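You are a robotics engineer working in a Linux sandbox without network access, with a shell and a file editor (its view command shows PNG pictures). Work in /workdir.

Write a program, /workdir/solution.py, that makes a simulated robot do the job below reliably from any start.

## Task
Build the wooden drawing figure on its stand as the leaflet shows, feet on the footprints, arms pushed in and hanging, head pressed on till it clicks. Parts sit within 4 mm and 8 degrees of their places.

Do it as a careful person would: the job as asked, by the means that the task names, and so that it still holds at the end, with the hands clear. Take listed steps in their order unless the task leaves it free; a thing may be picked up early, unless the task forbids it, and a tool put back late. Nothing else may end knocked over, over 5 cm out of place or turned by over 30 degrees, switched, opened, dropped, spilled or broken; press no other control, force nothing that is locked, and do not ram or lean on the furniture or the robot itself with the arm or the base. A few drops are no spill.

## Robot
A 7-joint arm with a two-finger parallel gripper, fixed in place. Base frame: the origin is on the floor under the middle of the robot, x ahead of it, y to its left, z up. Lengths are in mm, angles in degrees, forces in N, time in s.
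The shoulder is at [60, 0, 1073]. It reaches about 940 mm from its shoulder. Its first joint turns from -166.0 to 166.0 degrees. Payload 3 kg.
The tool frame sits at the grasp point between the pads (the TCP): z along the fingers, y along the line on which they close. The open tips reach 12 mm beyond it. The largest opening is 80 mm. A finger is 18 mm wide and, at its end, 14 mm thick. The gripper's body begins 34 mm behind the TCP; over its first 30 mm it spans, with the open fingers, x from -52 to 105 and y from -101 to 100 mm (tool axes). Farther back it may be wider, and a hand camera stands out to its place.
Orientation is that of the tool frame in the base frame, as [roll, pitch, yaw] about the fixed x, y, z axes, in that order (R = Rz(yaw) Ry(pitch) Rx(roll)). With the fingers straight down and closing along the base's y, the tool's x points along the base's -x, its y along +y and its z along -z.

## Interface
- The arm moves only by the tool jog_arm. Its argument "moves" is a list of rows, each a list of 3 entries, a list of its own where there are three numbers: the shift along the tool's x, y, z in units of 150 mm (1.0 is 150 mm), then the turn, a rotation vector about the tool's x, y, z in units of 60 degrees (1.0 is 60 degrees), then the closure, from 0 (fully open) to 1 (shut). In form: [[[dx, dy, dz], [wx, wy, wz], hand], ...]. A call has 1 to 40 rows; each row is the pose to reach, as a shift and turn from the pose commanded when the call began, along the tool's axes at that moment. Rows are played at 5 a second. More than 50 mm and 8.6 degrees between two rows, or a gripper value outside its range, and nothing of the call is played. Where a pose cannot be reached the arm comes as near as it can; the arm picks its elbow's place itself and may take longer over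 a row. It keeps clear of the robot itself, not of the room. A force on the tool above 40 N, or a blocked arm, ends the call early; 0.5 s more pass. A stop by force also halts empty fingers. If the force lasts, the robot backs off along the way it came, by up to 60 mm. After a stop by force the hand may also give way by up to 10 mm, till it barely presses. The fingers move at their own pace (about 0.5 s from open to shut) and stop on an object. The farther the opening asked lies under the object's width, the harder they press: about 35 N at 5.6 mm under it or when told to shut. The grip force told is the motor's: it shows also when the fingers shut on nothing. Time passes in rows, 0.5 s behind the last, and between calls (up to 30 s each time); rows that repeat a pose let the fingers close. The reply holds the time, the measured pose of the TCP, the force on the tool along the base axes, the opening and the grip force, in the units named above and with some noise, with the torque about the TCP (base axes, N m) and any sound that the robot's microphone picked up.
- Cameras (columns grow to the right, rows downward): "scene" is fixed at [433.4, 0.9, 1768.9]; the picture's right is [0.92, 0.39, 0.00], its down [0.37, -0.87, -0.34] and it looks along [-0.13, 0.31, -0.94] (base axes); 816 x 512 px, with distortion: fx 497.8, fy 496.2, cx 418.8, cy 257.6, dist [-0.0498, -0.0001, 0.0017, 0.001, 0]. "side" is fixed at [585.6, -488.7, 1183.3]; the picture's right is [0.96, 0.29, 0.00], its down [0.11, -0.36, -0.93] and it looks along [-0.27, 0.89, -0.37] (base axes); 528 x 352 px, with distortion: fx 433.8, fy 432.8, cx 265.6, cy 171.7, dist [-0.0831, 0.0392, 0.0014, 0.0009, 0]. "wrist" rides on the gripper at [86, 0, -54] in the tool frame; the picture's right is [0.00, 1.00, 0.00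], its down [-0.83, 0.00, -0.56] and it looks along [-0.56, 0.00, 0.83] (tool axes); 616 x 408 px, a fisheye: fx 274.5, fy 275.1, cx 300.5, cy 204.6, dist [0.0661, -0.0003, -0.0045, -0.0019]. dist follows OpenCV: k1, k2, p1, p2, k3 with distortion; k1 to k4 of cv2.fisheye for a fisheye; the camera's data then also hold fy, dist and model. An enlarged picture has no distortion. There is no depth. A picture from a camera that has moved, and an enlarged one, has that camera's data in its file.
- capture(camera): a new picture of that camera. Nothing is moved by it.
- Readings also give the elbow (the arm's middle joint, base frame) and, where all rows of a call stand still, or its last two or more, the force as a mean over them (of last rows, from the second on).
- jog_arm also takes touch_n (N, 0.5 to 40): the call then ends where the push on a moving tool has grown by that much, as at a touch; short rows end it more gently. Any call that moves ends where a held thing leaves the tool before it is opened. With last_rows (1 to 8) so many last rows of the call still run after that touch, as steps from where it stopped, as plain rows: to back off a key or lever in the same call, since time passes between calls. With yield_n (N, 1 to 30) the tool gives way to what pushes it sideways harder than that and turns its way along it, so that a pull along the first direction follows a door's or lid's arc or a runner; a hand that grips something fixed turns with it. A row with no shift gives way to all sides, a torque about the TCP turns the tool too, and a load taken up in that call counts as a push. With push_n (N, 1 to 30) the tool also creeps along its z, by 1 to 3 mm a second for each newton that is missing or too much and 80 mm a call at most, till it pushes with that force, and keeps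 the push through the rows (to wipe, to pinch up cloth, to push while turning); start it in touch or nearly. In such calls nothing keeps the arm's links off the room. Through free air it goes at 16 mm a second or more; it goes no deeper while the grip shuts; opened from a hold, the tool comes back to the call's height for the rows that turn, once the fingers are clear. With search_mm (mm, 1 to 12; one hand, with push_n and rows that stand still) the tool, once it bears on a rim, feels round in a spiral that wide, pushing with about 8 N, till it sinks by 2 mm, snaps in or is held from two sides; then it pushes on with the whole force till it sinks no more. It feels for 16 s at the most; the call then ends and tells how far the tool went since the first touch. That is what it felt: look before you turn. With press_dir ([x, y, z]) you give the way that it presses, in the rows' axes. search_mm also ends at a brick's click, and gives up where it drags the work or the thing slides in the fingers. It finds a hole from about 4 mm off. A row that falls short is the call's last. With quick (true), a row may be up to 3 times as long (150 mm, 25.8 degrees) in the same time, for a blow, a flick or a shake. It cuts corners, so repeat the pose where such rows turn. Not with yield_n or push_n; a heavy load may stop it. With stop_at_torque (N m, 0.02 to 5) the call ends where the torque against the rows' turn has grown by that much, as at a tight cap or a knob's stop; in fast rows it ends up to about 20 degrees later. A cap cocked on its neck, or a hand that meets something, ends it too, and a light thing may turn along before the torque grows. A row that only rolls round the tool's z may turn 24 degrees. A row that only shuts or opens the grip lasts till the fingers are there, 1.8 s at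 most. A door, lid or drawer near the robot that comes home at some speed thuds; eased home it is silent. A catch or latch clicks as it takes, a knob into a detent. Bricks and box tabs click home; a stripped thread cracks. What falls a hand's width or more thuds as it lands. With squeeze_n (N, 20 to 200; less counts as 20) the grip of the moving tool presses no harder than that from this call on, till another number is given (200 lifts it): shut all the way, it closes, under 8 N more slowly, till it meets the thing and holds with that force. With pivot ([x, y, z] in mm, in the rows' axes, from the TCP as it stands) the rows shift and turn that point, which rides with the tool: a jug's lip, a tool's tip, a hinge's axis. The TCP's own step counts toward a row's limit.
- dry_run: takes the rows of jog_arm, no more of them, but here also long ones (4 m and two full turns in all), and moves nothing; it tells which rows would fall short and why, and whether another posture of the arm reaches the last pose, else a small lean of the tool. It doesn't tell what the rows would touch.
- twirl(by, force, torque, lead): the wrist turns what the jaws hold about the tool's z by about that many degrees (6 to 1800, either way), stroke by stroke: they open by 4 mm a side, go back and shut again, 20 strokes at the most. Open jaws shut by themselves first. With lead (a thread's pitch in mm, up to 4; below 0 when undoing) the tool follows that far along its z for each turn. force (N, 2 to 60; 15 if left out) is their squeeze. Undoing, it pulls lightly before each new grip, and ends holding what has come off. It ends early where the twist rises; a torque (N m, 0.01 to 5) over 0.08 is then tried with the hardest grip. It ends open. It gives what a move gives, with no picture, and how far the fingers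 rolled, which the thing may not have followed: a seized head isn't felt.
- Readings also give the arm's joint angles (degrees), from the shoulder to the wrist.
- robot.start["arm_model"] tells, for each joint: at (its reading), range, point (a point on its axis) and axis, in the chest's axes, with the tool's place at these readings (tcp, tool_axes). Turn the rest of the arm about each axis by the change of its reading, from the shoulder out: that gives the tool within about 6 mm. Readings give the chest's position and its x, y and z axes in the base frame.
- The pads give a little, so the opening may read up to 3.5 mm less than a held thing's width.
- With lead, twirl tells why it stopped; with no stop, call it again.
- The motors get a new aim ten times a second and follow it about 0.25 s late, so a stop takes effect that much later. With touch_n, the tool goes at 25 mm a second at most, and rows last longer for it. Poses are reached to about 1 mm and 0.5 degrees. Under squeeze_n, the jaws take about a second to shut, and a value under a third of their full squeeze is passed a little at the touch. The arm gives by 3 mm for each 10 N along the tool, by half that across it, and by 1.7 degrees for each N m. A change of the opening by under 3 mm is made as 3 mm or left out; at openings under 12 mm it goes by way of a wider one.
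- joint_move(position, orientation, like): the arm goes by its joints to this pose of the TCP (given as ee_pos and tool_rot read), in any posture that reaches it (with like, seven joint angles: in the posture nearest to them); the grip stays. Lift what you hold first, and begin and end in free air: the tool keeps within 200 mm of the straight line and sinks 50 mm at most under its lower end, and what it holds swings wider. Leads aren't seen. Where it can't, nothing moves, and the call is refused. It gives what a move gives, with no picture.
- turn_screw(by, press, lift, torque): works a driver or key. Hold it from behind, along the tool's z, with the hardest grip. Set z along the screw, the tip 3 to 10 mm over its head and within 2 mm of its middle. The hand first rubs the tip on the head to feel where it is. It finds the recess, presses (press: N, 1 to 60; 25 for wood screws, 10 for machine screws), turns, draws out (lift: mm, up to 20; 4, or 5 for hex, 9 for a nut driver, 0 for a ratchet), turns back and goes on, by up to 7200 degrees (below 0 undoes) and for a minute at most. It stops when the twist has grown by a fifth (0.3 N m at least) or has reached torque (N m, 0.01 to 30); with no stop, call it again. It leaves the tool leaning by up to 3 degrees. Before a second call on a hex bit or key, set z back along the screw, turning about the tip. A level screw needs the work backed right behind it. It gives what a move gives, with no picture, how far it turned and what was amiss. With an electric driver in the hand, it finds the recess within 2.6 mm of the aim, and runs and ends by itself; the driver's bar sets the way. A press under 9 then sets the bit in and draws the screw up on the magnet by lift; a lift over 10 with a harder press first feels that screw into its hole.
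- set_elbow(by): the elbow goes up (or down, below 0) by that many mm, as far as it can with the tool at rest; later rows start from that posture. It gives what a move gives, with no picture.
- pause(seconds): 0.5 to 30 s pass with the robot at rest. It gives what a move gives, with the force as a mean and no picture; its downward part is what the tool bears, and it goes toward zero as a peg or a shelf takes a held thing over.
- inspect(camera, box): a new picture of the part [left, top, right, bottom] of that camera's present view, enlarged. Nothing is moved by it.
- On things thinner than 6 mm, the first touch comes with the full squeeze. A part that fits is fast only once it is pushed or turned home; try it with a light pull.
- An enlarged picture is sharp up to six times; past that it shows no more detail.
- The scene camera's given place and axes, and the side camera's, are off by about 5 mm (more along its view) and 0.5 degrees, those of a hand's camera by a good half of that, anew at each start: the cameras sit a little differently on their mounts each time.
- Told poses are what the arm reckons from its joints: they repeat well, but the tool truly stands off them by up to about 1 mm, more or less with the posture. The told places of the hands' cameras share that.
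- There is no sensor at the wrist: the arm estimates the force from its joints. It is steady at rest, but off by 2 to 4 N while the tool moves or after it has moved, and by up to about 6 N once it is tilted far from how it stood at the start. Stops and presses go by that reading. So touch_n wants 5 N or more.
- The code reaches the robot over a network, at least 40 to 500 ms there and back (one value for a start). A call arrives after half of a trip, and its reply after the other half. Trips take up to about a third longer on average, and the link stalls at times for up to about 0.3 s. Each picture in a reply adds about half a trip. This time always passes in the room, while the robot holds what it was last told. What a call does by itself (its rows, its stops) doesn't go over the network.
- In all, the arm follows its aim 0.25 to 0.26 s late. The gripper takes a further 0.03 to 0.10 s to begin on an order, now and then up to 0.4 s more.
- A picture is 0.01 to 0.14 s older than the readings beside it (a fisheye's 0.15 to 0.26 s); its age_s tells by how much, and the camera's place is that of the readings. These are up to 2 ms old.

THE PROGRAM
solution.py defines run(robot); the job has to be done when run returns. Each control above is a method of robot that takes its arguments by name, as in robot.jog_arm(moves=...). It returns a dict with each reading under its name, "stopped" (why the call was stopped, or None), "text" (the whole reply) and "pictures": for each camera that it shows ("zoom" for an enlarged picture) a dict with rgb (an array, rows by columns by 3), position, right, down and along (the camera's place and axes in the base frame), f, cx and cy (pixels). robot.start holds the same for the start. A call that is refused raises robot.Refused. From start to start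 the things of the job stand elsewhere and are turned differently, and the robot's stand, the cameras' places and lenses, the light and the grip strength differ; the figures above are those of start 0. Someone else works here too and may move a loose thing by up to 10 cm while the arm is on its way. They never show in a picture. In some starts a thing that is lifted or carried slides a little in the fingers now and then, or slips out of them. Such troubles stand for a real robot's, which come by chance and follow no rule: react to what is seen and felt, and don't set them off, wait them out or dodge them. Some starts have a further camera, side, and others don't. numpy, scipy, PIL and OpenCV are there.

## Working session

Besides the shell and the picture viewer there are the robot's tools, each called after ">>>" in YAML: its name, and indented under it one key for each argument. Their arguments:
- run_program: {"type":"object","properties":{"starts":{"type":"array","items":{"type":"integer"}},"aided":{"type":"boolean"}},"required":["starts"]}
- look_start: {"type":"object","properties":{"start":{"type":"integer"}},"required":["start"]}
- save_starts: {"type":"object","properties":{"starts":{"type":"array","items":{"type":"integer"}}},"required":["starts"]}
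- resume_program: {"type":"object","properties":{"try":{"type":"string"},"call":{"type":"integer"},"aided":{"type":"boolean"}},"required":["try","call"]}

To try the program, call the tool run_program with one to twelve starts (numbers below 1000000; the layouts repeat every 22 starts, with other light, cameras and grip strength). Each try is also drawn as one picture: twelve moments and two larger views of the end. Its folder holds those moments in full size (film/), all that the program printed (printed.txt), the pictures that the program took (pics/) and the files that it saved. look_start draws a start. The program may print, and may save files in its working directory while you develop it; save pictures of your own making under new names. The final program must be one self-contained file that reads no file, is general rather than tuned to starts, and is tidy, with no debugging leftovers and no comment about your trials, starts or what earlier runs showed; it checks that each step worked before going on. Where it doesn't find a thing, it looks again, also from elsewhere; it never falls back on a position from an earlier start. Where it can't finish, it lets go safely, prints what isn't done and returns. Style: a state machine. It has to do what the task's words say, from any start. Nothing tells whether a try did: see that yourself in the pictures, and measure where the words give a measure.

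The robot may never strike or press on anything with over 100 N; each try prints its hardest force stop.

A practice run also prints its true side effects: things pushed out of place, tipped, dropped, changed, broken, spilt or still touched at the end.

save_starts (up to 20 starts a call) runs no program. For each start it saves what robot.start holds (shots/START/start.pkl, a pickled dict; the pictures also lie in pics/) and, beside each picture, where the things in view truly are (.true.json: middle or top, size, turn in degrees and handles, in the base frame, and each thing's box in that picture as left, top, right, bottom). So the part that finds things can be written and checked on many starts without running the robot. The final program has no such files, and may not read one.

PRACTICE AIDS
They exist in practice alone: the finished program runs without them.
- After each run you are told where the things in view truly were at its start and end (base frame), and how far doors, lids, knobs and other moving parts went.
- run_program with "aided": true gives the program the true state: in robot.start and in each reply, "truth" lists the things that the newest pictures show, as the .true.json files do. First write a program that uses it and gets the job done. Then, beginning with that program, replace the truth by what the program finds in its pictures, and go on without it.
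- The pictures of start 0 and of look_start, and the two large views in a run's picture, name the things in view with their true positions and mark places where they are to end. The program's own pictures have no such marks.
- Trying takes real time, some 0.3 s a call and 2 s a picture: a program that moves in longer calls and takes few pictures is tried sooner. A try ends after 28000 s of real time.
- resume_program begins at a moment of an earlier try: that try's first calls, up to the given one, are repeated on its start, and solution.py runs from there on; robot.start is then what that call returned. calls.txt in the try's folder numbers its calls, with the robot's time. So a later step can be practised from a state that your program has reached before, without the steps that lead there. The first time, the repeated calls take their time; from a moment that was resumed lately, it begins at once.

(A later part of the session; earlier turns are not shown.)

```bash
cd /workdir; ls runs | tail -12; wc -l src/*.py; ls runs/038_start28 | head -50; ls runs/038_start28 | wc -l
```

```text
037_start10
037_start11
037_start12
037_start13
037_start14
037_start15
038_start22
038_start24
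038_start26
038_start28
038_start30
038_start36
   286 src/a_head.py
    71 src/b_chain.py
   253 src/c_vision.py
   244 src/d_find.py
   187 src/e_room.py
   100 src/e_tell.py
   201 src/f_hand.py
   282 src/g_plan.py
   572 src/h_job.py
  2196 total
calls.txt
f0096_loose_lower_leg.jpg
f0099_loose_lower_leg.jpg
f0113_held_lower_leg.jpg
f0119_prints.jpg
f0128_held_lower_leg.jpg
f0129_prints.jpg
f0151_built_left_lower_leg.jpg
f0156_loose_lower_leg.jpg
f0159_loose_lower_leg.jpg
f0168_held_lower_leg.jpg
f0174_prints.jpg
f0183_held_lower_leg.jpg
f0184_prints.jpg
f0204_built_right_lower_leg.jpg
f0210_loose_thigh.jpg
f0213_loose_thigh.jpg
f0221_held_thigh.jpg
f0227_built_right_lower_leg.jpg
f0236_held_thigh.jpg
f0237_built_right_lower_leg.jpg
f0261_built_right_thigh.jpg
f0266_loose_thigh.jpg
f0269_loose_thigh.jpg
f0307_loose_thigh.jpg
f0310_loose_thigh.jpg
f0324_held_thigh.jpg
f0335_held_thigh.jpg
f0336_built_left_lower_leg.jpg
f0361_built_left_thigh.jpg
f0366_loose_hip_block.jpg
f0369_loose_hip_block.jpg
f0382_held_hip_block.jpg
f0388_built_left_thigh.jpg
f0388_built_right_thigh.jpg
f0397_held_hip_block.jpg
f0398_built_left_thigh.jpg
f0398_built_right_thigh.jpg
f0417_built_hip_block.jpg
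f0422_loose_waist_ball.jpg
f0425_loose_waist_ball.jpg
f0438_held_waist_ball.jpg
f0444_built_hip_block.jpg
f0453_held_waist_ball.jpg
f0454_built_hip_block.jpg
f0473_built_waist_ball.jpg
f0478_loose_chest_block.jpg
f0511_loose_chest_block.jpg
f0514_loose_chest_block.jpg
f0524_held_chest_block.jpg
183
```

```bash
cd /workdir; cat src/h_job.py
```

```text
# ---------------------------------------------------------------------------------------------------- the job

class Job:
    """The state machine. A state does one step, checks it and returns the next state; trouble leads to `recover`."""

    def __init__(self, robot):
        self.robot, self.hand, self.room = robot, Hand(robot), Room()
        self.pilot, self.chain = Pilot(self.hand, self.room), self.hand.chain
        self.plan = None
        self.zones, self.way_back = [], []
        self.at_figure = self.clicked = False
        self.counts = Counter()

    def run(self):
        state = self.find_stand
        while state:
            try:
                state = state()
            except Trouble as trouble:
                print(f"{state.__name__}: {trouble}")
                state = self.after_trouble(state)

    def count(self, event):
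        """Counts an event at this stage of the figure, and tells how often it came before."""
        self.counts[event, len(self.room.built)] += 1
        return self.counts[event, len(self.room.built)] - 1

    def so_far(self, event):
        return self.counts[event, len(self.room.built)]

    def facing(self, point):
        """The azimuth from which to look at a point: from the robot, and from a little elsewhere after setbacks."""
        return azimuth_of(-point) + (0, 12, -12)[self.so_far("setback") % 3]

    def look_again(self, point):
        """Notes that the place round a point, or the board there, is to be surveyed."""
        near = [board.T[:3, 3] for board in self.room.boards if np.linalg.norm(board.T[:2, 3] - point[:2]) < 110]
        centre = near[0] if near else np.r_[point[:2], self.room.table_height + 9]
        if all(np.linalg.norm(centre - zone) > 100 for zone in self.zones):
            self.zones.append(centre)

    def tool_at_goal(self, out=0.0):
        """The tool pose that has the held part so many mm short of its goal."""
        return moved(self.plan.goal.T @ invert(self.hand.load.T), self.plan.goal.out * out)

    # ------------------------------------------------------------------------------------------------ finding

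    def find_stand(self):
        hand, room = self.hand, self.room
        hand.slide(moved(hand.at, Z * max(0, START_HEIGHT - hand.at[2, 3])))
        azimuth = (None, 20, 70, -30, 120, -80)[self.count("look round") % 6]
        views = []
        if azimuth is not None:
            spot = 480 * heading(azimuth) + Z * room.table_height
            views = self.pilot.views(spot + lathe((0, 420)), (azimuth + 180, 72, 500))
        for view in views + [View(self.robot.capture(camera="scene")["pictures"]["scene"], np.ones(3))]:
            centre = view.on_plane(view.centre[None], room.table_height)[0]
            room.stand = find_stand([view], room.table_height, centre, 600)
            if room.stand:
                return self.map_table
        raise Trouble("the stand is not in sight")

    def map_table(self):
        """Finds the leaflet, the boards and the table's edge, and how the hand camera sits on its mount."""
        room, centre = self.room, self.room.stand.T[:3, 3]
        facing, wide = self.facing(centre), []
        for aside in (-250, 0, 250):
            spot = centre + heading(facing + 90) * aside
            wide += self.pilot.views(spot + lathe((0, 420)), (facing - aside / 10, 72, 500))
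        stand = wide and find_stand(wide, room.table_height, centre, 150)
        leaflet = stand and find_leaflet(wide, room.table_height, centre)
        if not leaflet:
            raise Trouble("the stand and the leaflet are not both in sight")
        room.stand, room.leaflet, centre = stand, leaflet, stand.T[:3, 3]
        sights = ((0, 85, 300), (110, 65, 230), (50, 60, 200), (0, 45, 200), (-100, 60, 210), (-50, 80, 240))
        close = self.pilot.views(centre + lathe((0, 75)), *[(facing + a, e, d) for a, e, d in sights])
        mount, fit = fit_mount(close + wide, stand.T)
        if fit.support < 0.8 or len(close) < 4:
            raise Trouble("the footprints do not show clearly")
        self.hand.mount, room.stand.T, room.table_height = mount, fit.T, fit.T[2, 3] + stand.shape.low[2]
        room.leaflet = find_leaflet(wide, room.table_height, centre) or leaflet
        room.boards = find_boards(wide, room.table_height, centre, 520, room.leaflet)
        room.table = TableTop(wide, room.table_height, centre, room.boards + [room.stand])
        for board in sorted(room.boards, key=lambda board: -board.T[:3, 3] @ room.leaflet.T[:3, 0]):
            self.look_again(board.T[:3, 3])
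        return self.choose

    def survey(self):
        """Finds the things round the next place on the list, from five sides."""
        room, centre = self.room, self.zones.pop(0)
        sights = [(self.facing(centre) + a, e, 450) for a, e in ((-75, 58), (-20, 52), (0, 85), (30, 55), (85, 60))]
        views = self.pilot.views(centre + lathe((-15, 215), (45, 215)), *sights)
        if len(views) < 3:
            raise Trouble("a place on the table cannot be seen from enough sides")
        for board in find_boards(views, room.table_height, centre, 200, room.leaflet):
            room.boards = [board] + [b for b in room.boards if np.linalg.norm(b.middle - board.middle) > 200]
            room.hanger = find_hanger(views, board) or room.hanger
        wanted = [slot.kind for slot in SLOTS.values() if slot.name not in room.built]
        found, strays = find_parts(views, room, centre, 290, wanted)
        for part in room.loose:
            if (np.linalg.norm(part.middle - centre) > 200 and all(overlap(part, other) < 0.1 for other in found)
                    and sum(other.kind == part.kind for other in found) < wanted.count(part.kind)):
                found.append(part)
        room.loose = found
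        room.clutter = np.vstack([room.clutter[np.linalg.norm(room.clutter - centre, axis=1) > 290],
                                  strays[np.linalg.norm(strays - centre, axis=1) < 220]])
        return self.choose

    def search(self):
        """Picks the next place to look for a missing part: the boards, the stand, then the rest of the table."""
        room = self.room
        spots = apply(room.leaflet.T, grid((-175, 175, -600, 600), (-120, -330), (9,)))
        spots = spots[(room.table.depth(spots) > -60) & (np.linalg.norm(spots[:, :2], axis=1) < 900)]
        places = [thing.T[:3, 3] for thing in [room.stand] + room.boards] + list(spots)
        searches = self.count("search")
        if searches >= 2 * len(places):
            return self.finish
        self.look_again(places[searches % len(places)])
        return self.survey

    def find_figure(self):
        """Finds the stand again, with all that is built on it."""
        room, centre = self.room, self.room.stand.T[:3, 3]
        sights = [(self.facing(centre) + a, e, 520) for a, e in ((-50, 60), (0, 75), (50, 60))]
        views = self.pilot.views(centre + lathe((0, 190), (150, 150)), *sights)
        T = find_figure(views, room) if views else None
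        if T is None:
            raise Trouble("the stand is not in sight")
        change = T @ invert(room.stand.T)
        if np.linalg.norm((T - room.stand.T)[:3, 3]) > 2.5 or angle_between(T[:3, 0], room.stand.T[:3, 0]) > 3:
            for thing in [room.stand, *room.built.values()]:
                thing.T = change @ thing.T
        self.at_figure = False
        return self.replan if self.hand.load else self.check

    # ------------------------------------------------------------------------------------------------ taking

    def wants_touch_up(self, slot):
        """Whether a built part is too far off its seat; a leg that carries other parts is left alone for longer."""
        if slot.kind == "head" and not self.clicked:
            return True
        carries = any(slot.name in SLOTS[name].carriers for name in self.room.built)
        most_spin = 2.5 if slot.kind != "lower leg" else 6 if carries else 4
        return not self.room.sits_within(slot, 3 if carries else 2.2, most_spin)

    def choose(self):
        """Plans the next move: a touch-up of a built part, else the next part in the leaflet's order."""
        room, slots = self.room, self.room.open_slots()
        if self.zones:
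            return self.survey
        room.slack = 2 if self.so_far("no grip") else 0
        for slot in (SLOTS[name] for name in room.built):
            if self.wants_touch_up(slot) and self.count(f"touch up the {slot.name}") < 3:
                if slot.kind == "head":
                    return self.press_head
                self.plan = plan_touch_up(room, self.chain, slot)
                if self.plan:
                    return self.approach
        if not slots:
            return self.finish
        parts = [part for part in room.loose if part.kind == slots[0].kind]
        if not parts:
            return self.search
        self.plan = plan_step(room, self.chain, slots)
        if not self.plan and self.count("detour") < 6:
            self.plan = plan_detour(room, self.chain, slots)
        if not self.plan:
            self.count("no grip")
            self.look_again(parts[0].middle)
            raise Trouble(f"the {slots[0].kind} cannot be gripped where it is")
        return self.approach

    def locate(self, part, views):
        """Measures the part that is about to be gripped."""
        loose, goal = part in self.room.loose, self.plan.goal
        fit = measure_loose(views, self.room, part) if loose else measure_built(views, self.room, goal.slot, False)
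        if fit.support < (0.5 if loose else LEAST_SUPPORT):
            self.look_again(part.middle)
            raise Trouble(f"the {part.kind} is not where it was")
        if not loose:
            goal.T = moved(goal.T, (fit.T - part.T)[:3, 3])
        turned, part.T = rotation_vector(fit.T[:3, :3] @ part.T[:3, :3].T), fit.T
        if np.linalg.norm(turned) > 20:
            raise Trouble(f"the {part.kind} lies otherwise than it seemed")

    def approach(self):
        """Comes up to the part with open jaws, and measures it on the way."""
        hand, room, part, grip = self.hand, self.room, self.plan.part, self.plan.grip
        hand.set_gap(grip.opening)
        if not self.pilot.travel(approach(grip.on(part), grip.overhead)[-1], like=grip.q):
            raise Trouble(f"there is no clear way to the {part.kind}")
        views = [hand.photograph(part.middle + lathe((0, 130)))]
        if part in room.loose:
            self.locate(part, views)
            if shows_strays(views[0], room) and not self.count("strays"):
                self.look_again(part.middle)
                raise Trouble("something has been moved")
        self.way_back = [hand.at]
        hand.slide(backed(grip.on(part), LAST_LOOK))
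        self.locate(part, views + [hand.photograph(part.corners)])
        return self.take

    def take(self):
        """Grips the part, and lifts it out unless it is only to be touched up."""
        hand, room, part, grip = self.hand, self.room, self.plan.part, self.plan.grip
        tool = grip.on(part)
        tool = moved(tool, Z * max(0, -0.7 - room.headroom(apply(tool, np.vstack(hand_pieces(grip.opening)))).min()))
        clearance = Clearance(room, self.chain, part, room.slack + 2.5)
        if clearance.of_hand(approach(tool, False)[:3], grip.opening).min() < 0:
            raise Trouble(f"there is less room round the {part.kind} than it seemed")
        self.way_back.append(backed(tool, LAST_LOOK))
        hand.slide(backed(tool, LAST_LOOK))
        if hand.slide(backed(tool, 10), 5, touch=10) or hand.slide(tool, 2.5, touch=10):
            if np.linalg.norm((hand.at - tool)[:3, 3]) > 2.5:
                self.look_again(part.middle)
                raise Trouble(f"the fingers met something on the way to the {part.kind}")
            hand.slide(backed(hand.at, 1))
        hold = invert(hand.at) @ turn(Z, grip.twist, tool[:3, 3]) @ part.T
        hand.set_gap(0)
        if not max(grip.width - 5, EMPTY_GAP) < hand.gap < max(grip.width + 3, grip.opening - 16):
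            self.look_again(part.middle)
            raise Trouble(f"the jaws did not close on the {part.kind}")
        hand.load = Thing(part.kind, hold)
        if part not in room.loose:
            return self.set_right
        room.loose.remove(part)
        self.way_back = [moved(tool, by) for by in self.plan.exit[::-1]]
        self.go_back()
        return self.carry

    # ------------------------------------------------------------------------------------------------ joining

    def carry(self):
        if not self.pilot.travel(self.tool_at_goal(self.plan.goal.standoff), like=self.plan.q):
            raise Trouble("there is no clear way to the part's place")
        return self.check_hold

    def measure_hold(self):
        """Measures the part in the jaws, and tells how far it is from where it was thought to be."""
        hand = self.hand
        view, part = hand.photograph(hand.carried().corners, of_load=True), hand.carried()
        fit = measure_held(view, self.room, hand.at, part)
        if fit.support < LEAST_SUPPORT:
            raise Trouble(f"the {part.kind} cannot be made out in the jaws")
        hand.load.T = invert(hand.at) @ fit.T
        return np.linalg.norm(hand.carried().corners - part.corners, axis=1).max()

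    def plans_as_held(self, goals, slack):
        grip = replace(self.plan.grip, T=invert(self.hand.load.T))
        return Planner(self.room, self.chain, self.plan.part, slack).placings([grip], goals)

    def check_hold(self):
        """Measures the part in the jaws, and whether the hand still has room at its goal."""
        self.measure_hold()
        if not self.plans_as_held([self.plan.goal], 2):
            return self.replan
        self.hand.slide(self.tool_at_goal(self.plan.goal.standoff))
        return self.align if self.plan.goal.slot else self.set_down

    def replan(self):
        """Finds a goal for the part as it is held; after several tries, a place to put it down for a new grip."""
        room, plans = self.room, []
        if self.count("replan") % 4 < 3 and self.so_far("setback") <= MOST_SETBACKS:
            for slot in sorted(room.open_slots(), key=lambda slot: slot is not self.plan.goal.slot):
                if slot.kind == self.hand.load.kind and not plans:
                    plans = self.plans_as_held(slot_goals(room, slot), 1)
        for lift in (0, 4, 8):
            plans = plans or self.plans_as_held(rest_goals(room, self.plan.part, lift), 1)
        if not plans or self.so_far("replan") > 3 * MOST_SETBACKS:
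            return self.finish
        self.plan = plans[0]
        return self.carry

    def sights(self, target, height, count):
        """Poses round the way in, so far short of the goal, from which the camera sees most of the target."""
        hub, clearance = self.tool_at_goal(height), Clearance(self.room, self.chain)
        asides = [0 * Z] + [aside for far in (30, 45, 65) for aside in ring(self.plan.goal.out, far, 12)]
< truncated 61 characters >es])
        merit, chosen = share_in_sight(spots, target, self.hand.gap, self.hand.load.pieces), []
        for i in np.argsort(np.linalg.norm(asides, axis=1) / 300 - merit):
            apart = all(np.linalg.norm((spots[i] - other)[:3, 3]) > 45 for other in chosen)
            if merit[i] > 0.2 and len(chosen) < count and apart and self.pilot.can_slide(clearance, hub, spots[i], 3):
                chosen.append(spots[i])
        return hub, chosen

    def measure_seat(self, views):
        """Measures what the held part goes onto, and moves the goal along. Of two carriers one may be hidden."""
        room, goal = self.room, self.plan.goal
        fits = {room.built[name]: measure_built(views, room, SLOTS[name], False) for name in goal.slot.carriers}
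        fits = fits or {room.stand: measure_footprints(views, room)}
        clearest = max(fits, key=lambda thing: fits[thing].seen)
        change = (fits[clearest].T - clearest.T)[:3, 3]
        for thing, fit in fits.items():
            hidden = fit.seen < 25 and thing is not clearest
            if fit.support < LEAST_SUPPORT and not hidden:
                raise Trouble(f"the {thing.kind} is not where it was")
            thing.T = moved(thing.T, change) if hidden else fit.T
        goal.T = room.seat(goal.slot) @ turn(goal.slot.axis, goal.spin)

    def align(self):
        """Looks past the held part at its seat, from afar and then from near by."""
        hand, room, goal = self.hand, self.room, self.plan.goal
        target = np.vstack([room.built[name].skin for name in goal.slot.carriers] or
                           [apply(room.stand.T, points) for points in FOOTPRINTS])
        near = some(target[np.linalg.norm(target - goal.T[:3, 3], axis=1) < 60], 150)
        self.at_figure, self.way_back, views = True, [hand.at], []
        for height, count in ((goal.standoff, 1), (goal.slot.travel + 12, 2)):
            hub, spots = self.sights(near, height, count)
            hand.slide(hub)
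            self.way_back[1:] = [hub]
            for spot in spots:
                hand.slide(spot)
                views.append(hand.photograph(target))
                if spot is spots[-1] and count > 1:
                    self.measure_hold()
                hand.slide(hub)
            if views:
                self.measure_seat(views)
        if not views:
            raise Trouble("the part's seat cannot be seen")
        return self.push_in if goal.slot.kind == "arm" else self.set_on

    def tool_at_joint(self, by):
        """The tool pose, with the attitude that it has now, that has the held part's joint at its goal, shifted."""
        hand, goal = self.hand, self.plan.goal
        return moved(hand.at, apply(goal.T, goal.slot.joint) + by - apply(hand.carried().T, goal.slot.joint))

    def tries_at_peg(self):
        """Brings the part just short of its peg or hole, first at the measured place and then all round it, starting
        along the camera's line of sight; gives the tool's seated pose for each try."""
        hand, goal = self.hand, self.plan.goal
        across = axes(goal.out, (hand.at @ CAMERA - goal.T)[:3, 3])
        for hop in [0 * Z] + [across @ heading(angle) * 2 for angle in (0, 180, 60, 240, 120, 300)]:
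            hand.slide(moved(self.tool_at_goal(goal.slot.travel + 12), hop), 10)
            if hop.any() and self.measure_hold() > 3.5:
                raise Trouble(f"the {goal.slot.name} has slid in the jaws")
            for out in (7.5, 3):
                hand.slide(self.tool_at_joint(hop + goal.out * (goal.slot.travel + out)), 2.5)
            yield self.tool_at_joint(hop)
            hand.slide(self.tool_at_joint(hop + goal.out * (goal.slot.travel + 5)), 3)
        raise Trouble(f"the {goal.slot.name} missed its peg")

    def press(self, seated, force):
        """Goes down till this force is felt, and tells how far above its seated pose the tool is then."""
        if not self.hand.slide(moved(seated, -Z * (4 + 0.5 * force)), 2, touch=force):
            raise Trouble("nothing was felt where the seat should be")
        return (self.hand.at - seated)[2, 3]

    def set_on(self):
        """Lowers the part onto its peg. The head stays half way down, to be pressed on later."""
        goal = self.plan.goal
        for seated in self.tries_at_peg():
            height = self.press(seated, 7)
            if height < goal.slot.travel - 3:
                break
        if goal.slot.kind == "head":
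            goal.T, self.clicked = moved(goal.T, Z * height), False
        elif height > 2.5:
            self.press(seated, 14)
        return self.release

    def press_head(self):
        """Presses on the head's crown with the shut fingertips till it clicks."""
        hand, room, slot = self.hand, self.room, SLOTS["head"]
        head = room.built["head"]
        crown = apply(head.T, Z * (head.shape.high[2] + FINGER_REACH))
        tools = np.array([pose(crown + 35 * Z, axes(-Z, heading(azimuth))) for azimuth in range(0, 360, 30)])
        strain = self.chain.postures(tools, lambda q: np.zeros(len(q)))[1]
        hand.set_gap(1)
        if not self.pilot.travel(*tools[np.argsort(strain)]):
            raise Trouble("there is no clear way to the head")
        self.at_figure, self.way_back = True, [hand.at]
        fit = measure_built([hand.photograph(head.corners)], room, slot)
        if fit.support < LEAST_SUPPORT or np.linalg.norm((fit.T - head.T)[:3, 3]) > 6:
            raise Trouble("the head is not where it was")
        touching = pose(crown, hand.at[:3, :3])
        hand.slide(moved(touching, 5 * Z), 10)
        for force in (24, 30):
            hand.slide(moved(touching, -Z * (room.misfit(slot)[0] + 0.5 * force)), 1, touch=force)
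            self.clicked |= "snap" in hand.heard or "click" in hand.heard
            if self.clicked:
                break
        self.go_back()
        return self.check

    def lean(self):
        """How far the chest stands back from the arm that is put in."""
        chest = self.room.built["chest block"]
        fit = measure_lean(self.hand.photograph(chest.corners), self.room)
        if fit.support < LEAST_SUPPORT:
            raise Trouble("the chest cannot be watched from here")
        return (chest.middle - Thing(chest.kind, fit.T).middle) @ self.plan.goal.out

    def tool_at_depth(self, depth):
        """The tool pose, straight on from the present one, that has the held arm's peg so deep in its hole."""
        out, at = self.plan.goal.out, self.hand.at
        return moved(at, out * ((self.tool_at_joint(out * (self.plan.goal.slot.travel - depth)) - at)[:3, 3] @ out))

    def ease_in(self, depth, upright):
        """Takes the peg to this depth, then dips and lifts it till the chest has slipped back over it to `upright`.
        Tells how far the chest still stands back."""
        tool, out = self.tool_at_depth(depth), self.plan.goal.out
        pivot = (tool @ self.hand.load.T)[:3, 3] + 13 * out
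        for lift in (0, -1.7, -3.4, 0.8, 2.5, 4.2, 2.5, 0.8, -0.8, -2.5, 0):
            self.hand.slide(turn(np.cross(Z, out), lift, pivot) @ tool, 1, touch=8)
            lean = self.lean() - upright
            if lean < 1.2:
                break
        return lean

    def push_in(self):
        """Works an arm's peg into the chest. The figure gives way too lightly to be felt, so it is watched.
        A peg that has entered is never drawn out again: it would take the chest along."""
        goal, part = self.plan.goal, self.plan.part
        for _ in self.tries_at_peg():
            upright = self.lean()
            if self.ease_in(5.5, upright) < 2.2:
                break
        self.room.built[goal.slot.name], part.T = part, goal.T
        for depth in (10.5, 15):
            lean = self.ease_in(depth, upright)
            if lean > 4:
                self.hand.slide(self.tool_at_depth(depth - lean), 1, touch=8)
                return self.release
        return self.seat_arm(self.tool_at_depth(goal.slot.travel))

    def seat_arm(self, seated):
        """Wiggles an arm a little past its seat, and turns the chest by it till that faces squarely ahead."""
        hand, goal, chest = self.hand, self.plan.goal, self.room.built["chest block"]
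        twist = self.room.misfit(SLOTS["chest block"])[1]
        square = turn(Z, -twist, chest.T[:3, 3])
        way = line(hand.at, moved(seated, goal.out * -2.5), 0.5)[-32:]
        hand.trace([moved(tool, Z * math.sin(i * math.pi / 4)) for i, tool in enumerate(way)], touch=8)
        if abs(twist) > 2:
            hand.slide(turn(Z, -math.copysign(TWIST_PLAY, twist), chest.T[:3, 3]) @ square @ seated, 2, touch=8)
        hand.slide(square @ seated, 2, touch=8)
        goal.T, chest.T = square @ goal.T, square @ chest.T
        return self.release

    def set_right(self):
        """Turns a built part to its place and pushes it home."""
        hand, goal = self.hand, self.plan.goal
        seated = self.tool_at_goal()
        hand.slide(moved(seated, goal.out * max(0, (hand.carried().T - goal.T)[:3, 3] @ goal.out)), 3, touch=12)
        if goal.slot.kind == "arm":
            return self.seat_arm(seated)
        self.press(seated, 7)
        return self.release

    def set_down(self):
        self.way_back = [self.hand.at]
        self.hand.slide(self.tool_at_goal(8), 10, touch=10)
        self.hand.slide(self.tool_at_goal(-12), 1.5, touch=6)
        return self.release

    def release(self):
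        hand, room, goal = self.hand, self.room, self.plan.goal
        if goal.slot:
            room.built[goal.slot.name] = Thing(goal.slot.kind, goal.T @ turn(goal.slot.axis, -goal.spin))
        else:
            room.loose.append(hand.carried())
            self.look_again(goal.T[:3, 3])
        self.way_back = [backed(hand.at, BACK_OFF)]
        hand.set_gap(max(self.plan.grip.width, hand.gap) + RELEASE_PLAY)
        hand.wait(1)
        self.go_back()
        if self.so_far("setback") > MOST_SETBACKS:
            return self.finish
        return self.check if goal.slot else self.choose

    def check(self):
        """Measures the built parts from two or three corners. One that is missed at two looks counts as loose."""
        room, centre = self.room, self.room.stand.T[:3, 3]
        self.at_figure = True
        if room.built:
            points = np.vstack([part.corners for part in room.built.values()])
            corners = azimuth_of(room.stand.T[:3, 0]) + np.arange(45, 360, 90)
            corners = sorted(corners, key=lambda a: angle_between(heading(a), heading(self.facing(centre))))
            has_arm = any(part.kind == "arm" for part in room.built.values())
            distance, elevation = 200 + 0.45 * np.ptp(points[:, 2]), 35 + 8 * (self.so_far("setback") % 2)
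            levels = np.arange(centre[2] + 50, points[:, 2].max() + 30, 110)
            bands = [points[np.abs(points[:, 2] - level) < 60] for level in levels]
            bands = [band for band in bands if len(band)]
            groups = [self.pilot.views(points, (a, elevation, distance), details=bands) for a in corners[:2 + has_arm]]
            groups = [group for group in groups if group]
            if len(groups) < 2:
                raise Trouble("the figure cannot be seen from enough sides")
            reconcile(groups, room)
            fits = {name: measure_built(sum(groups, []), room, SLOTS[name]) for name in room.built}
            missing = [name for name, fit in fits.items() if fit.support < LEAST_SUPPORT and fit.seen > 20]
            if missing and self.count("missing") % 2 == 0:
                raise Trouble(f"the {missing[0]} is not to be seen in its place")
            for name, fit in fits.items():
                room.built[name].T = fit.T
                if name in missing or any(carrier not in room.built for carrier in SLOTS[name].carriers):
                    del room.built[name]
                    self.look_again(centre)
        self.at_figure = False
        return self.choose

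    # ------------------------------------------------------------------------------------------------ trouble

    def after_trouble(self, state):
        """Notes the tool pose that went wrong, and picks the state that deals with it."""
        if state in (self.approach, self.take):
            self.room.shunned.append(self.plan.grip.on(self.plan.part))
        elif self.hand.load:
            self.room.shunned.append(self.tool_at_goal())
        setbacks = self.count("setback")
        if setbacks < MOST_SETBACKS or self.hand.load and setbacks < MOST_SETBACKS + 3:
            return self.recover
        return self.finish if setbacks < MOST_SETBACKS + 5 else None

    def go_back(self):
        """Takes the hand back into free air."""
        while self.way_back:
            self.hand.slide(self.way_back.pop(), 15)

    def recover(self):
        """Gets the hand clear, then goes on from what it holds and from a new look at the place."""
        hand, room = self.hand, self.room
        if not room.table:
            return self.find_stand
        if hand.load:
            hand.wait(1)
        if hand.load and self.plan.part in room.built.values():
            return self.release
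        if hand.closure == 1 and not hand.load:
            self.look_again(hand.at[:3, 3])
            if hand.gap > EMPTY_GAP:
                hand.set_gap(max(self.plan.grip.opening, hand.gap + 5))
            slot = self.plan.goal.slot
            if self.at_figure and slot and slot.name not in room.built:
                room.built[slot.name] = Thing(slot.kind, room.seat(slot))
        self.go_back()
        if not hand.load:
            hand.set_gap(80 if hand.closure == 1 else hand.gap)
        if self.at_figure:
            return self.find_figure
        return self.replan if hand.load else self.choose

    def finish(self):
        """Lets go of what is still held, gets clear, and tells what is not done."""
        hand, room = self.hand, self.room
        self.go_back()
        if hand.load:
            ground = room.ground(hand.at[None, :3, 3])[0]
            hand.slide(moved(hand.at, Z * (ground - hand.carried().corners[:, 2].min() - 4)), 10, touch=6)
            self.way_back = [backed(hand.at, BACK_OFF)]
            hand.set_gap(hand.gap + RELEASE_PLAY)
            self.go_back()
        self.pilot.travel(moved(hand.at, Z * 60))
        return None

    def report(self):
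        faults = []
        for name, slot in SLOTS.items():
            if name not in self.room.built:
                faults.append(f"the {name} is not on the figure")
            elif not self.room.sits_within(slot, 4, 8):
                faults.append(f"the {name} does not sit right")
            elif slot.kind == "head" and not self.clicked:
                faults.append("the head has not clicked")
        print("Not done: " + "; ".join(faults) + "." if faults else "The figure is built.")


def run(robot):
    job = Job(robot)
    job.run()
    job.report()
```

```bash
cd /workdir; cat runs/038_start28/printed.txt | tail -40; grep -n "^STATE\|^--\|trouble\|>>" runs/038_start28/log.txt | tail -5; head -c 1500 runs/038_start28/log.txt
```

```text
TROUBLES ['275 carry: the part slipped out of the fingers', '478 approach: something has been moved', '665 carry: the part slipped out of the fingers', '695 approach: something has been moved', '753 align: the chest block is not where it was', '780 align: the chest block is not where it was', '806 align: the chest block is not where it was', '898 align: the chest block is not where it was']
MISFIT {'left lower leg': [0.6, -0.9], 'right lower leg': [0.6, 0.4], 'right thigh': [0.2, 0.0], 'left thigh': [0.2, 0.0], 'hip block': [-0.8, 0.3], 'waist ball': [0.1, 0.0], 'chest block': [0.5, 0.4], 'head': [-0.3, 0.0]}
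Not done: the right arm is not on the figure; the left arm is not on the figure.
[0|0s|0] find_stand
[2|1s|2] map_table
    mount [-0.6 -2.7 -5.7] [-0.01, 0.05, 0.05] sup 0.97 stand [409.6 377.7 761.3] -38.5
[39|43s|36] choose
[39|43s|36] survey
    parts [('chest block', [737, 196, 785], 0), ('hip block', [463, 182, 783], 0), ('head', [624, 114, 762], 78), ('arm', [661, 242, 753], 91), ('arm', [698, 114, 753], 95)] strays 0
[61|67s|62] choose
[61|67s|62] survey
    parts [('lower leg', [12, 575, 797], 0), ('waist ball', [123, 730, 759], 17), ('thigh', [195, 720, 790], 0), ('lower leg', [267, 687, 797], 0), ('thigh', [202, 662, 790], 0)] strays 0
[89|107s|95] choose
  PLAN left lower leg tilt 0 cost 0.00 | z 74.5 open 21/37 tw 0 | pick lean 0 | place lean 0 from -3 cam - spin 0 | exit [ 0.  0. 50.]
[89|107s|114] approach
    loose lower leg   n1 sup 0.85/48 d [-0.5 -0.2 -0. ] [-0.  -0.  -0.6]
    loose lower leg   n2 sup 0.83/279 d [0.5 0.2 0. ] [-0.  -0.1  0.3]
[99|133s|126] take
[104|140s|131] carry
[111|151s|139] check_hold
    held  lower leg   sup 0.85/226 d [ 0.3  1.6 -1. ] [0.7 0.  0.1] gap 19.2
[114|153s|143] align
    sights h 55 [([-25, -17, 0], 1.0)]
    prints n1 sup 1.00/352 d [ 0.1 -0.3 -0.2] [ 0.  0. -0.]
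    sights h 32 [([3, -45, 0], 1.0), ([-36, 54, 0], 1.0)]
    held  lower leg   sup 0.86/220 d [0.8 0.2 0. ] [ 0.  -0.3  0.3] gap 19.2
    prints n3 sup 0.99/1033 d [0.3 0.2 0.6] [ 0. -0. -0.]
[129|166s|157] set_on
    hover err [0.9, -0.49, -0.0] hop [0. 0. 0.]
    press 7 -> h -0.2 F [-1.2, 1.0, 0.5] gap 19.2
[133|172s|161] release
[136|
```

View /workdir/runs/038_start28/film.png

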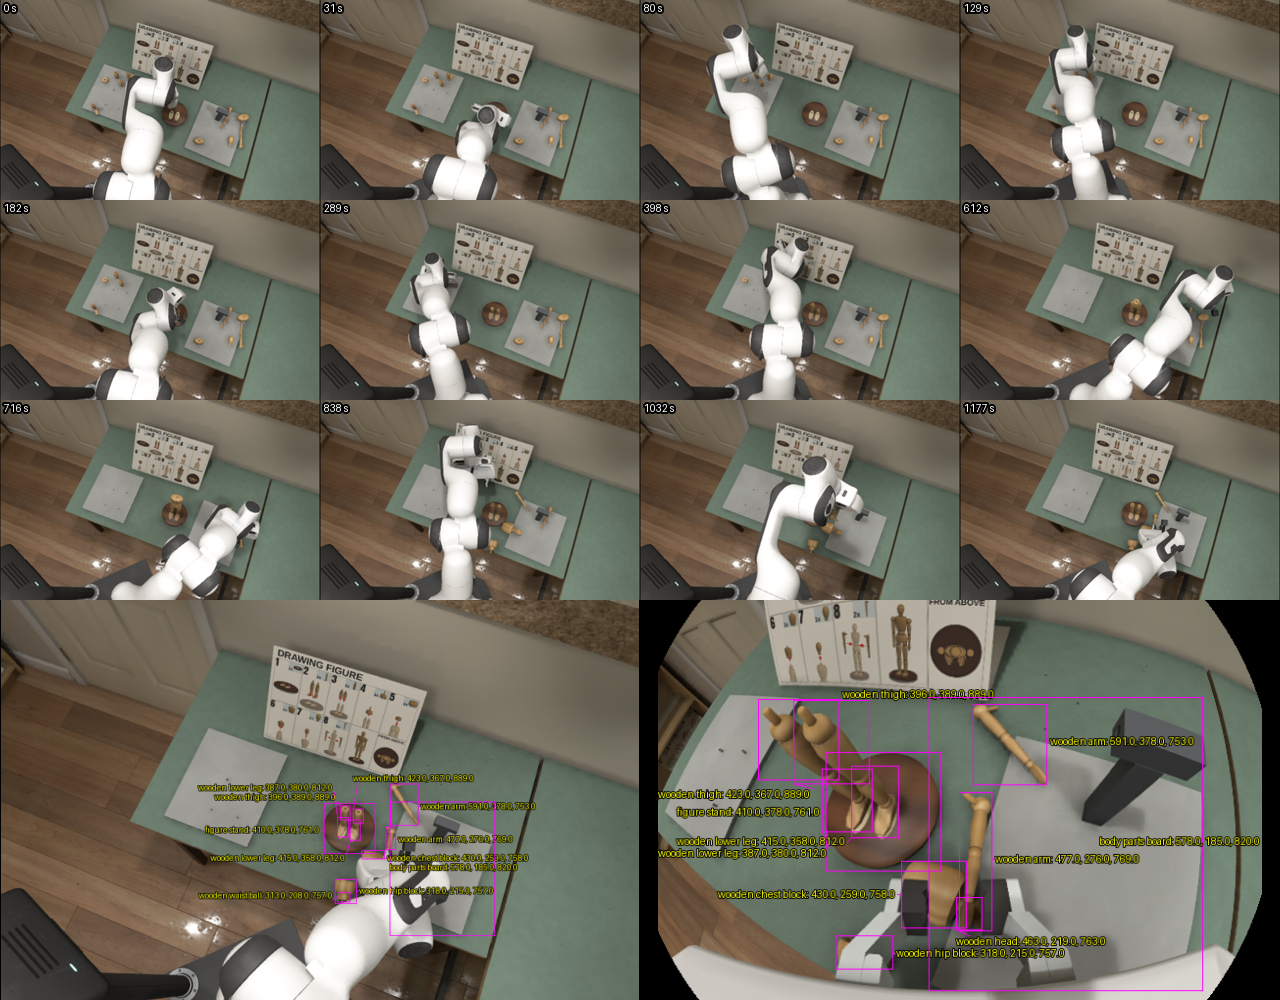

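```bash
cd /workdir; awk '/^\[62[0-9]\||^\[63[0-9]\|/{f=1} f{print} /^\[78[0-9]\|/{exit}' runs/038_start28/log.txt | cut -c1-220; sed -n '655,760p' runs/038_start28/calls.txt | cut -c1-150 | grep -v "inspect" | head -70
```

```text
[623|773s|661] choose
[623|773s|661] press_head
    built head            n1 sup 0.98/169 vs drawn [-0.1  0.6  4.6] [ 0.1 -0.   0. ]
      heard snap call 631
      push 24 None [-0.7, -0.6, 22.6] [410.6, 379.4, 1094.7]
[632|789s|675] check
    built left lower leg  n6 sup 0.84/352 vs drawn [-0.2 -0.3  0.6] [-0.2  0.1 -0.9]
    built right lower leg n6 sup 0.85/354 vs drawn [-0.5 -0.1  0.6] [-0.2 -0.   0.4]
    built right thigh     n6 sup 1.00/251 vs drawn [-0.6  0.4  0.8] [0.1 0.  0. ]
    built left thigh      n6 sup 1.00/245 vs drawn [-0.1  0.2  0.8] [-0.   0.1 -0. ]
    built hip block       n6 sup 0.97/120 vs drawn [-0.3  0.3 -0. ] [-0.   0.   0.1]
    built waist ball      n6 sup 1.00/54 vs drawn [-0.3  0.4  0. ] [ 0. -0.  0.]
    built chest block     n6 sup 0.92/330 vs drawn [-0.2  0.5  0.4] [0.  0.  0.4]
    built head            n6 sup 0.98/110 vs drawn [-0.1  0.6  0.2] [ 0.1 -0.   0. ]
[648|804s|690] choose
  PLAN right arm tilt 96 cost 5.17 | z -66.0 open 14/30 tw 0 | pick lean 6 | place lean 47 from 112 cam up spin -45 | exit [ 0.  0. 50.]
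[648|804s|700] approach
    loose arm         n1 sup 0.90/116 d [-0.  -0.3 -0. ] [ 0.  -0.   0.6]
    loose arm         n2 sup 0.94/355 d [-0.  -0.3 -1.1] [ 0.   0.3 -0.2]
[656|822s|708] take
[661|830s|713] carry
      heard thud, thud, thud, thud call 665
      stopped the held thing left the tool; the commanded pose is now the measured one [-0.5, -1.2, -1.1]
  TROUBLE carry: the part slipped out of the fingers
[665|837s|721] recover
[666|838s|722] choose
[666|838s|722] survey
    parts [('arm', [593, 382, 752], 94)] strays 6282
[690|865s|740] choose
  PLAN right arm tilt 89 cost 23.45 | z -27.3 open 17/33 tw 0 | pick lean 19 | place lean 44 from 143 cam up spin -35 | exit [  0.   0. 170.]
[690|865s|745] approach
    loose arm         n1 sup 0.92/91 d [ 0.5  0.4 -0. ] [ 0.1 -0.1 -0.7]
    strays seen
  TROUBLE approach: something has been moved
[695|878s|751] recover
[696|880s|752] choose
[696|880s|752] survey
    parts [('arm', [594, 382, 753], 94), ('arm', [662, 242, 753], 90)] strays 6476
[723|913s|773] choose
  PLAN right arm tilt 90 cost 23.76 | z -41.3 open 16/32 tw 0 | pick lean 20 | place lean 57 from 132 cam up spin -17 | exit [ 40.   0. 100.]
[723|913s|780] approach
    loose arm         n1 sup 0.93/95 d [ 0.2  0.1 -0. ] [ 0.   0.  -0.7]
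    strays seen
    loose arm         n2 sup 0.95/353 d [-0.  -0.5 -1.4] [ 1.  -0.6 -0. ]
[732|931s|789] take
[739|941s|794] carry
[745|952s|802] check_hold
    held  arm         sup 0.94/251 d [-0.9  1.4  0.5] [ 4.5 -0.1 -1.2] gap 14.3
[748|954s|805] align
    sights h 70 [([0, 0, 0], 0.97)]
    built chest block     n1 sup 0.00/89 vs drawn [-0.1  0.9  0.4] [0.  0.  0.4]
  TROUBLE align: the chest block is not where it was
[753|958s|808] recover
[756|961s|810] find_figure
[769|976s|827] replan
  PLAN right arm tilt 89 cost 4.16 | z -40.5 open 16/32 tw 0 | pick lean 20 | place lean 36 from 147 cam up spin -45 | exit 
[769|976s|827] carry
[772|983s|832] check_hold
    held  arm         sup 0.95/377 d [ 2.7 -0.3 -0.5] [-0.6  0.3 -0. ] gap 13.6
[775|985s|836] align
    sights h 70 [([0, 0, 0], 0.94)]
    built chest block     n1 sup 0.01/78 vs drawn [-0.1  0.5  0.4] [0.  0.  0.4]
  TROUBLE align: the chest block is not where it was
[780|988s|839] recover
655 822.4 s pause
657 823.6 s jog_arm
658 825.6 s jog_arm
659 827.2 s jog_arm
660 828.3 s jog_arm
661 829.7 s jog_arm
662 832.2 s joint_move
663 833.9 s joint_move
664 835.5 s joint_move
665 836.8 s joint_move
666 838.4 s jog_arm
667 840.3 s joint_move
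668 842.0 s joint_move
669 843.1 s pause
671 844.9 s joint_move
672 846.4 s joint_move
673 847.3 s joint_move
674 848.3 s pause
676 850.4 s joint_move
677 852.4 s joint_move
678 853.4 s pause
680 855.3 s joint_move
681 856.8 s joint_move
682 857.8 s joint_move
683 858.8 s pause
685 860.0 s joint_move
686 861.4 s joint_move
687 862.8 s joint_move
688 863.6 s joint_move
689 864.7 s pause
691 873.7 s jog_arm
692 875.6 s joint_move
693 877.4 s joint_move
694 878.5 s pause
696 879.7 s jog_arm
697 881.7 s joint_move
698 883.5 s joint_move
699 885.3 s joint_move
700 887.0 s joint_move
701 888.8 s joint_move
702 890.8 s joint_move
703 892.6 s joint_move
704 893.6 s pause
706 895.2 s joint_move
707 896.6 s joint_move
708 897.5 s joint_move
709 898.5 s pause
711 900.4 s joint_move
712 902.0 s joint_move
713 903.1 s pause
715 905.0 s joint_move
716 906.7 s joint_move
717 907.8 s pause
719 908.8 s joint_move
720 910.4 s joint_move
721 911.9 s joint_move
722 913.0 s pause
724 922.6 s jog_arm
725 924.2 s joint_move
726 926.0 s joint_move
727 927.5 s joint_move
728 928.6 s pause
730 930.3 s jog_arm
731 931.4 s pause
733 932.5 s jog_arm
734 934.7 s jog_arm
735 936.1 s jog_arm
736 937.3 s jog_arm
737 938.2 s jog_arm
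738 939.6 s jog_arm
```

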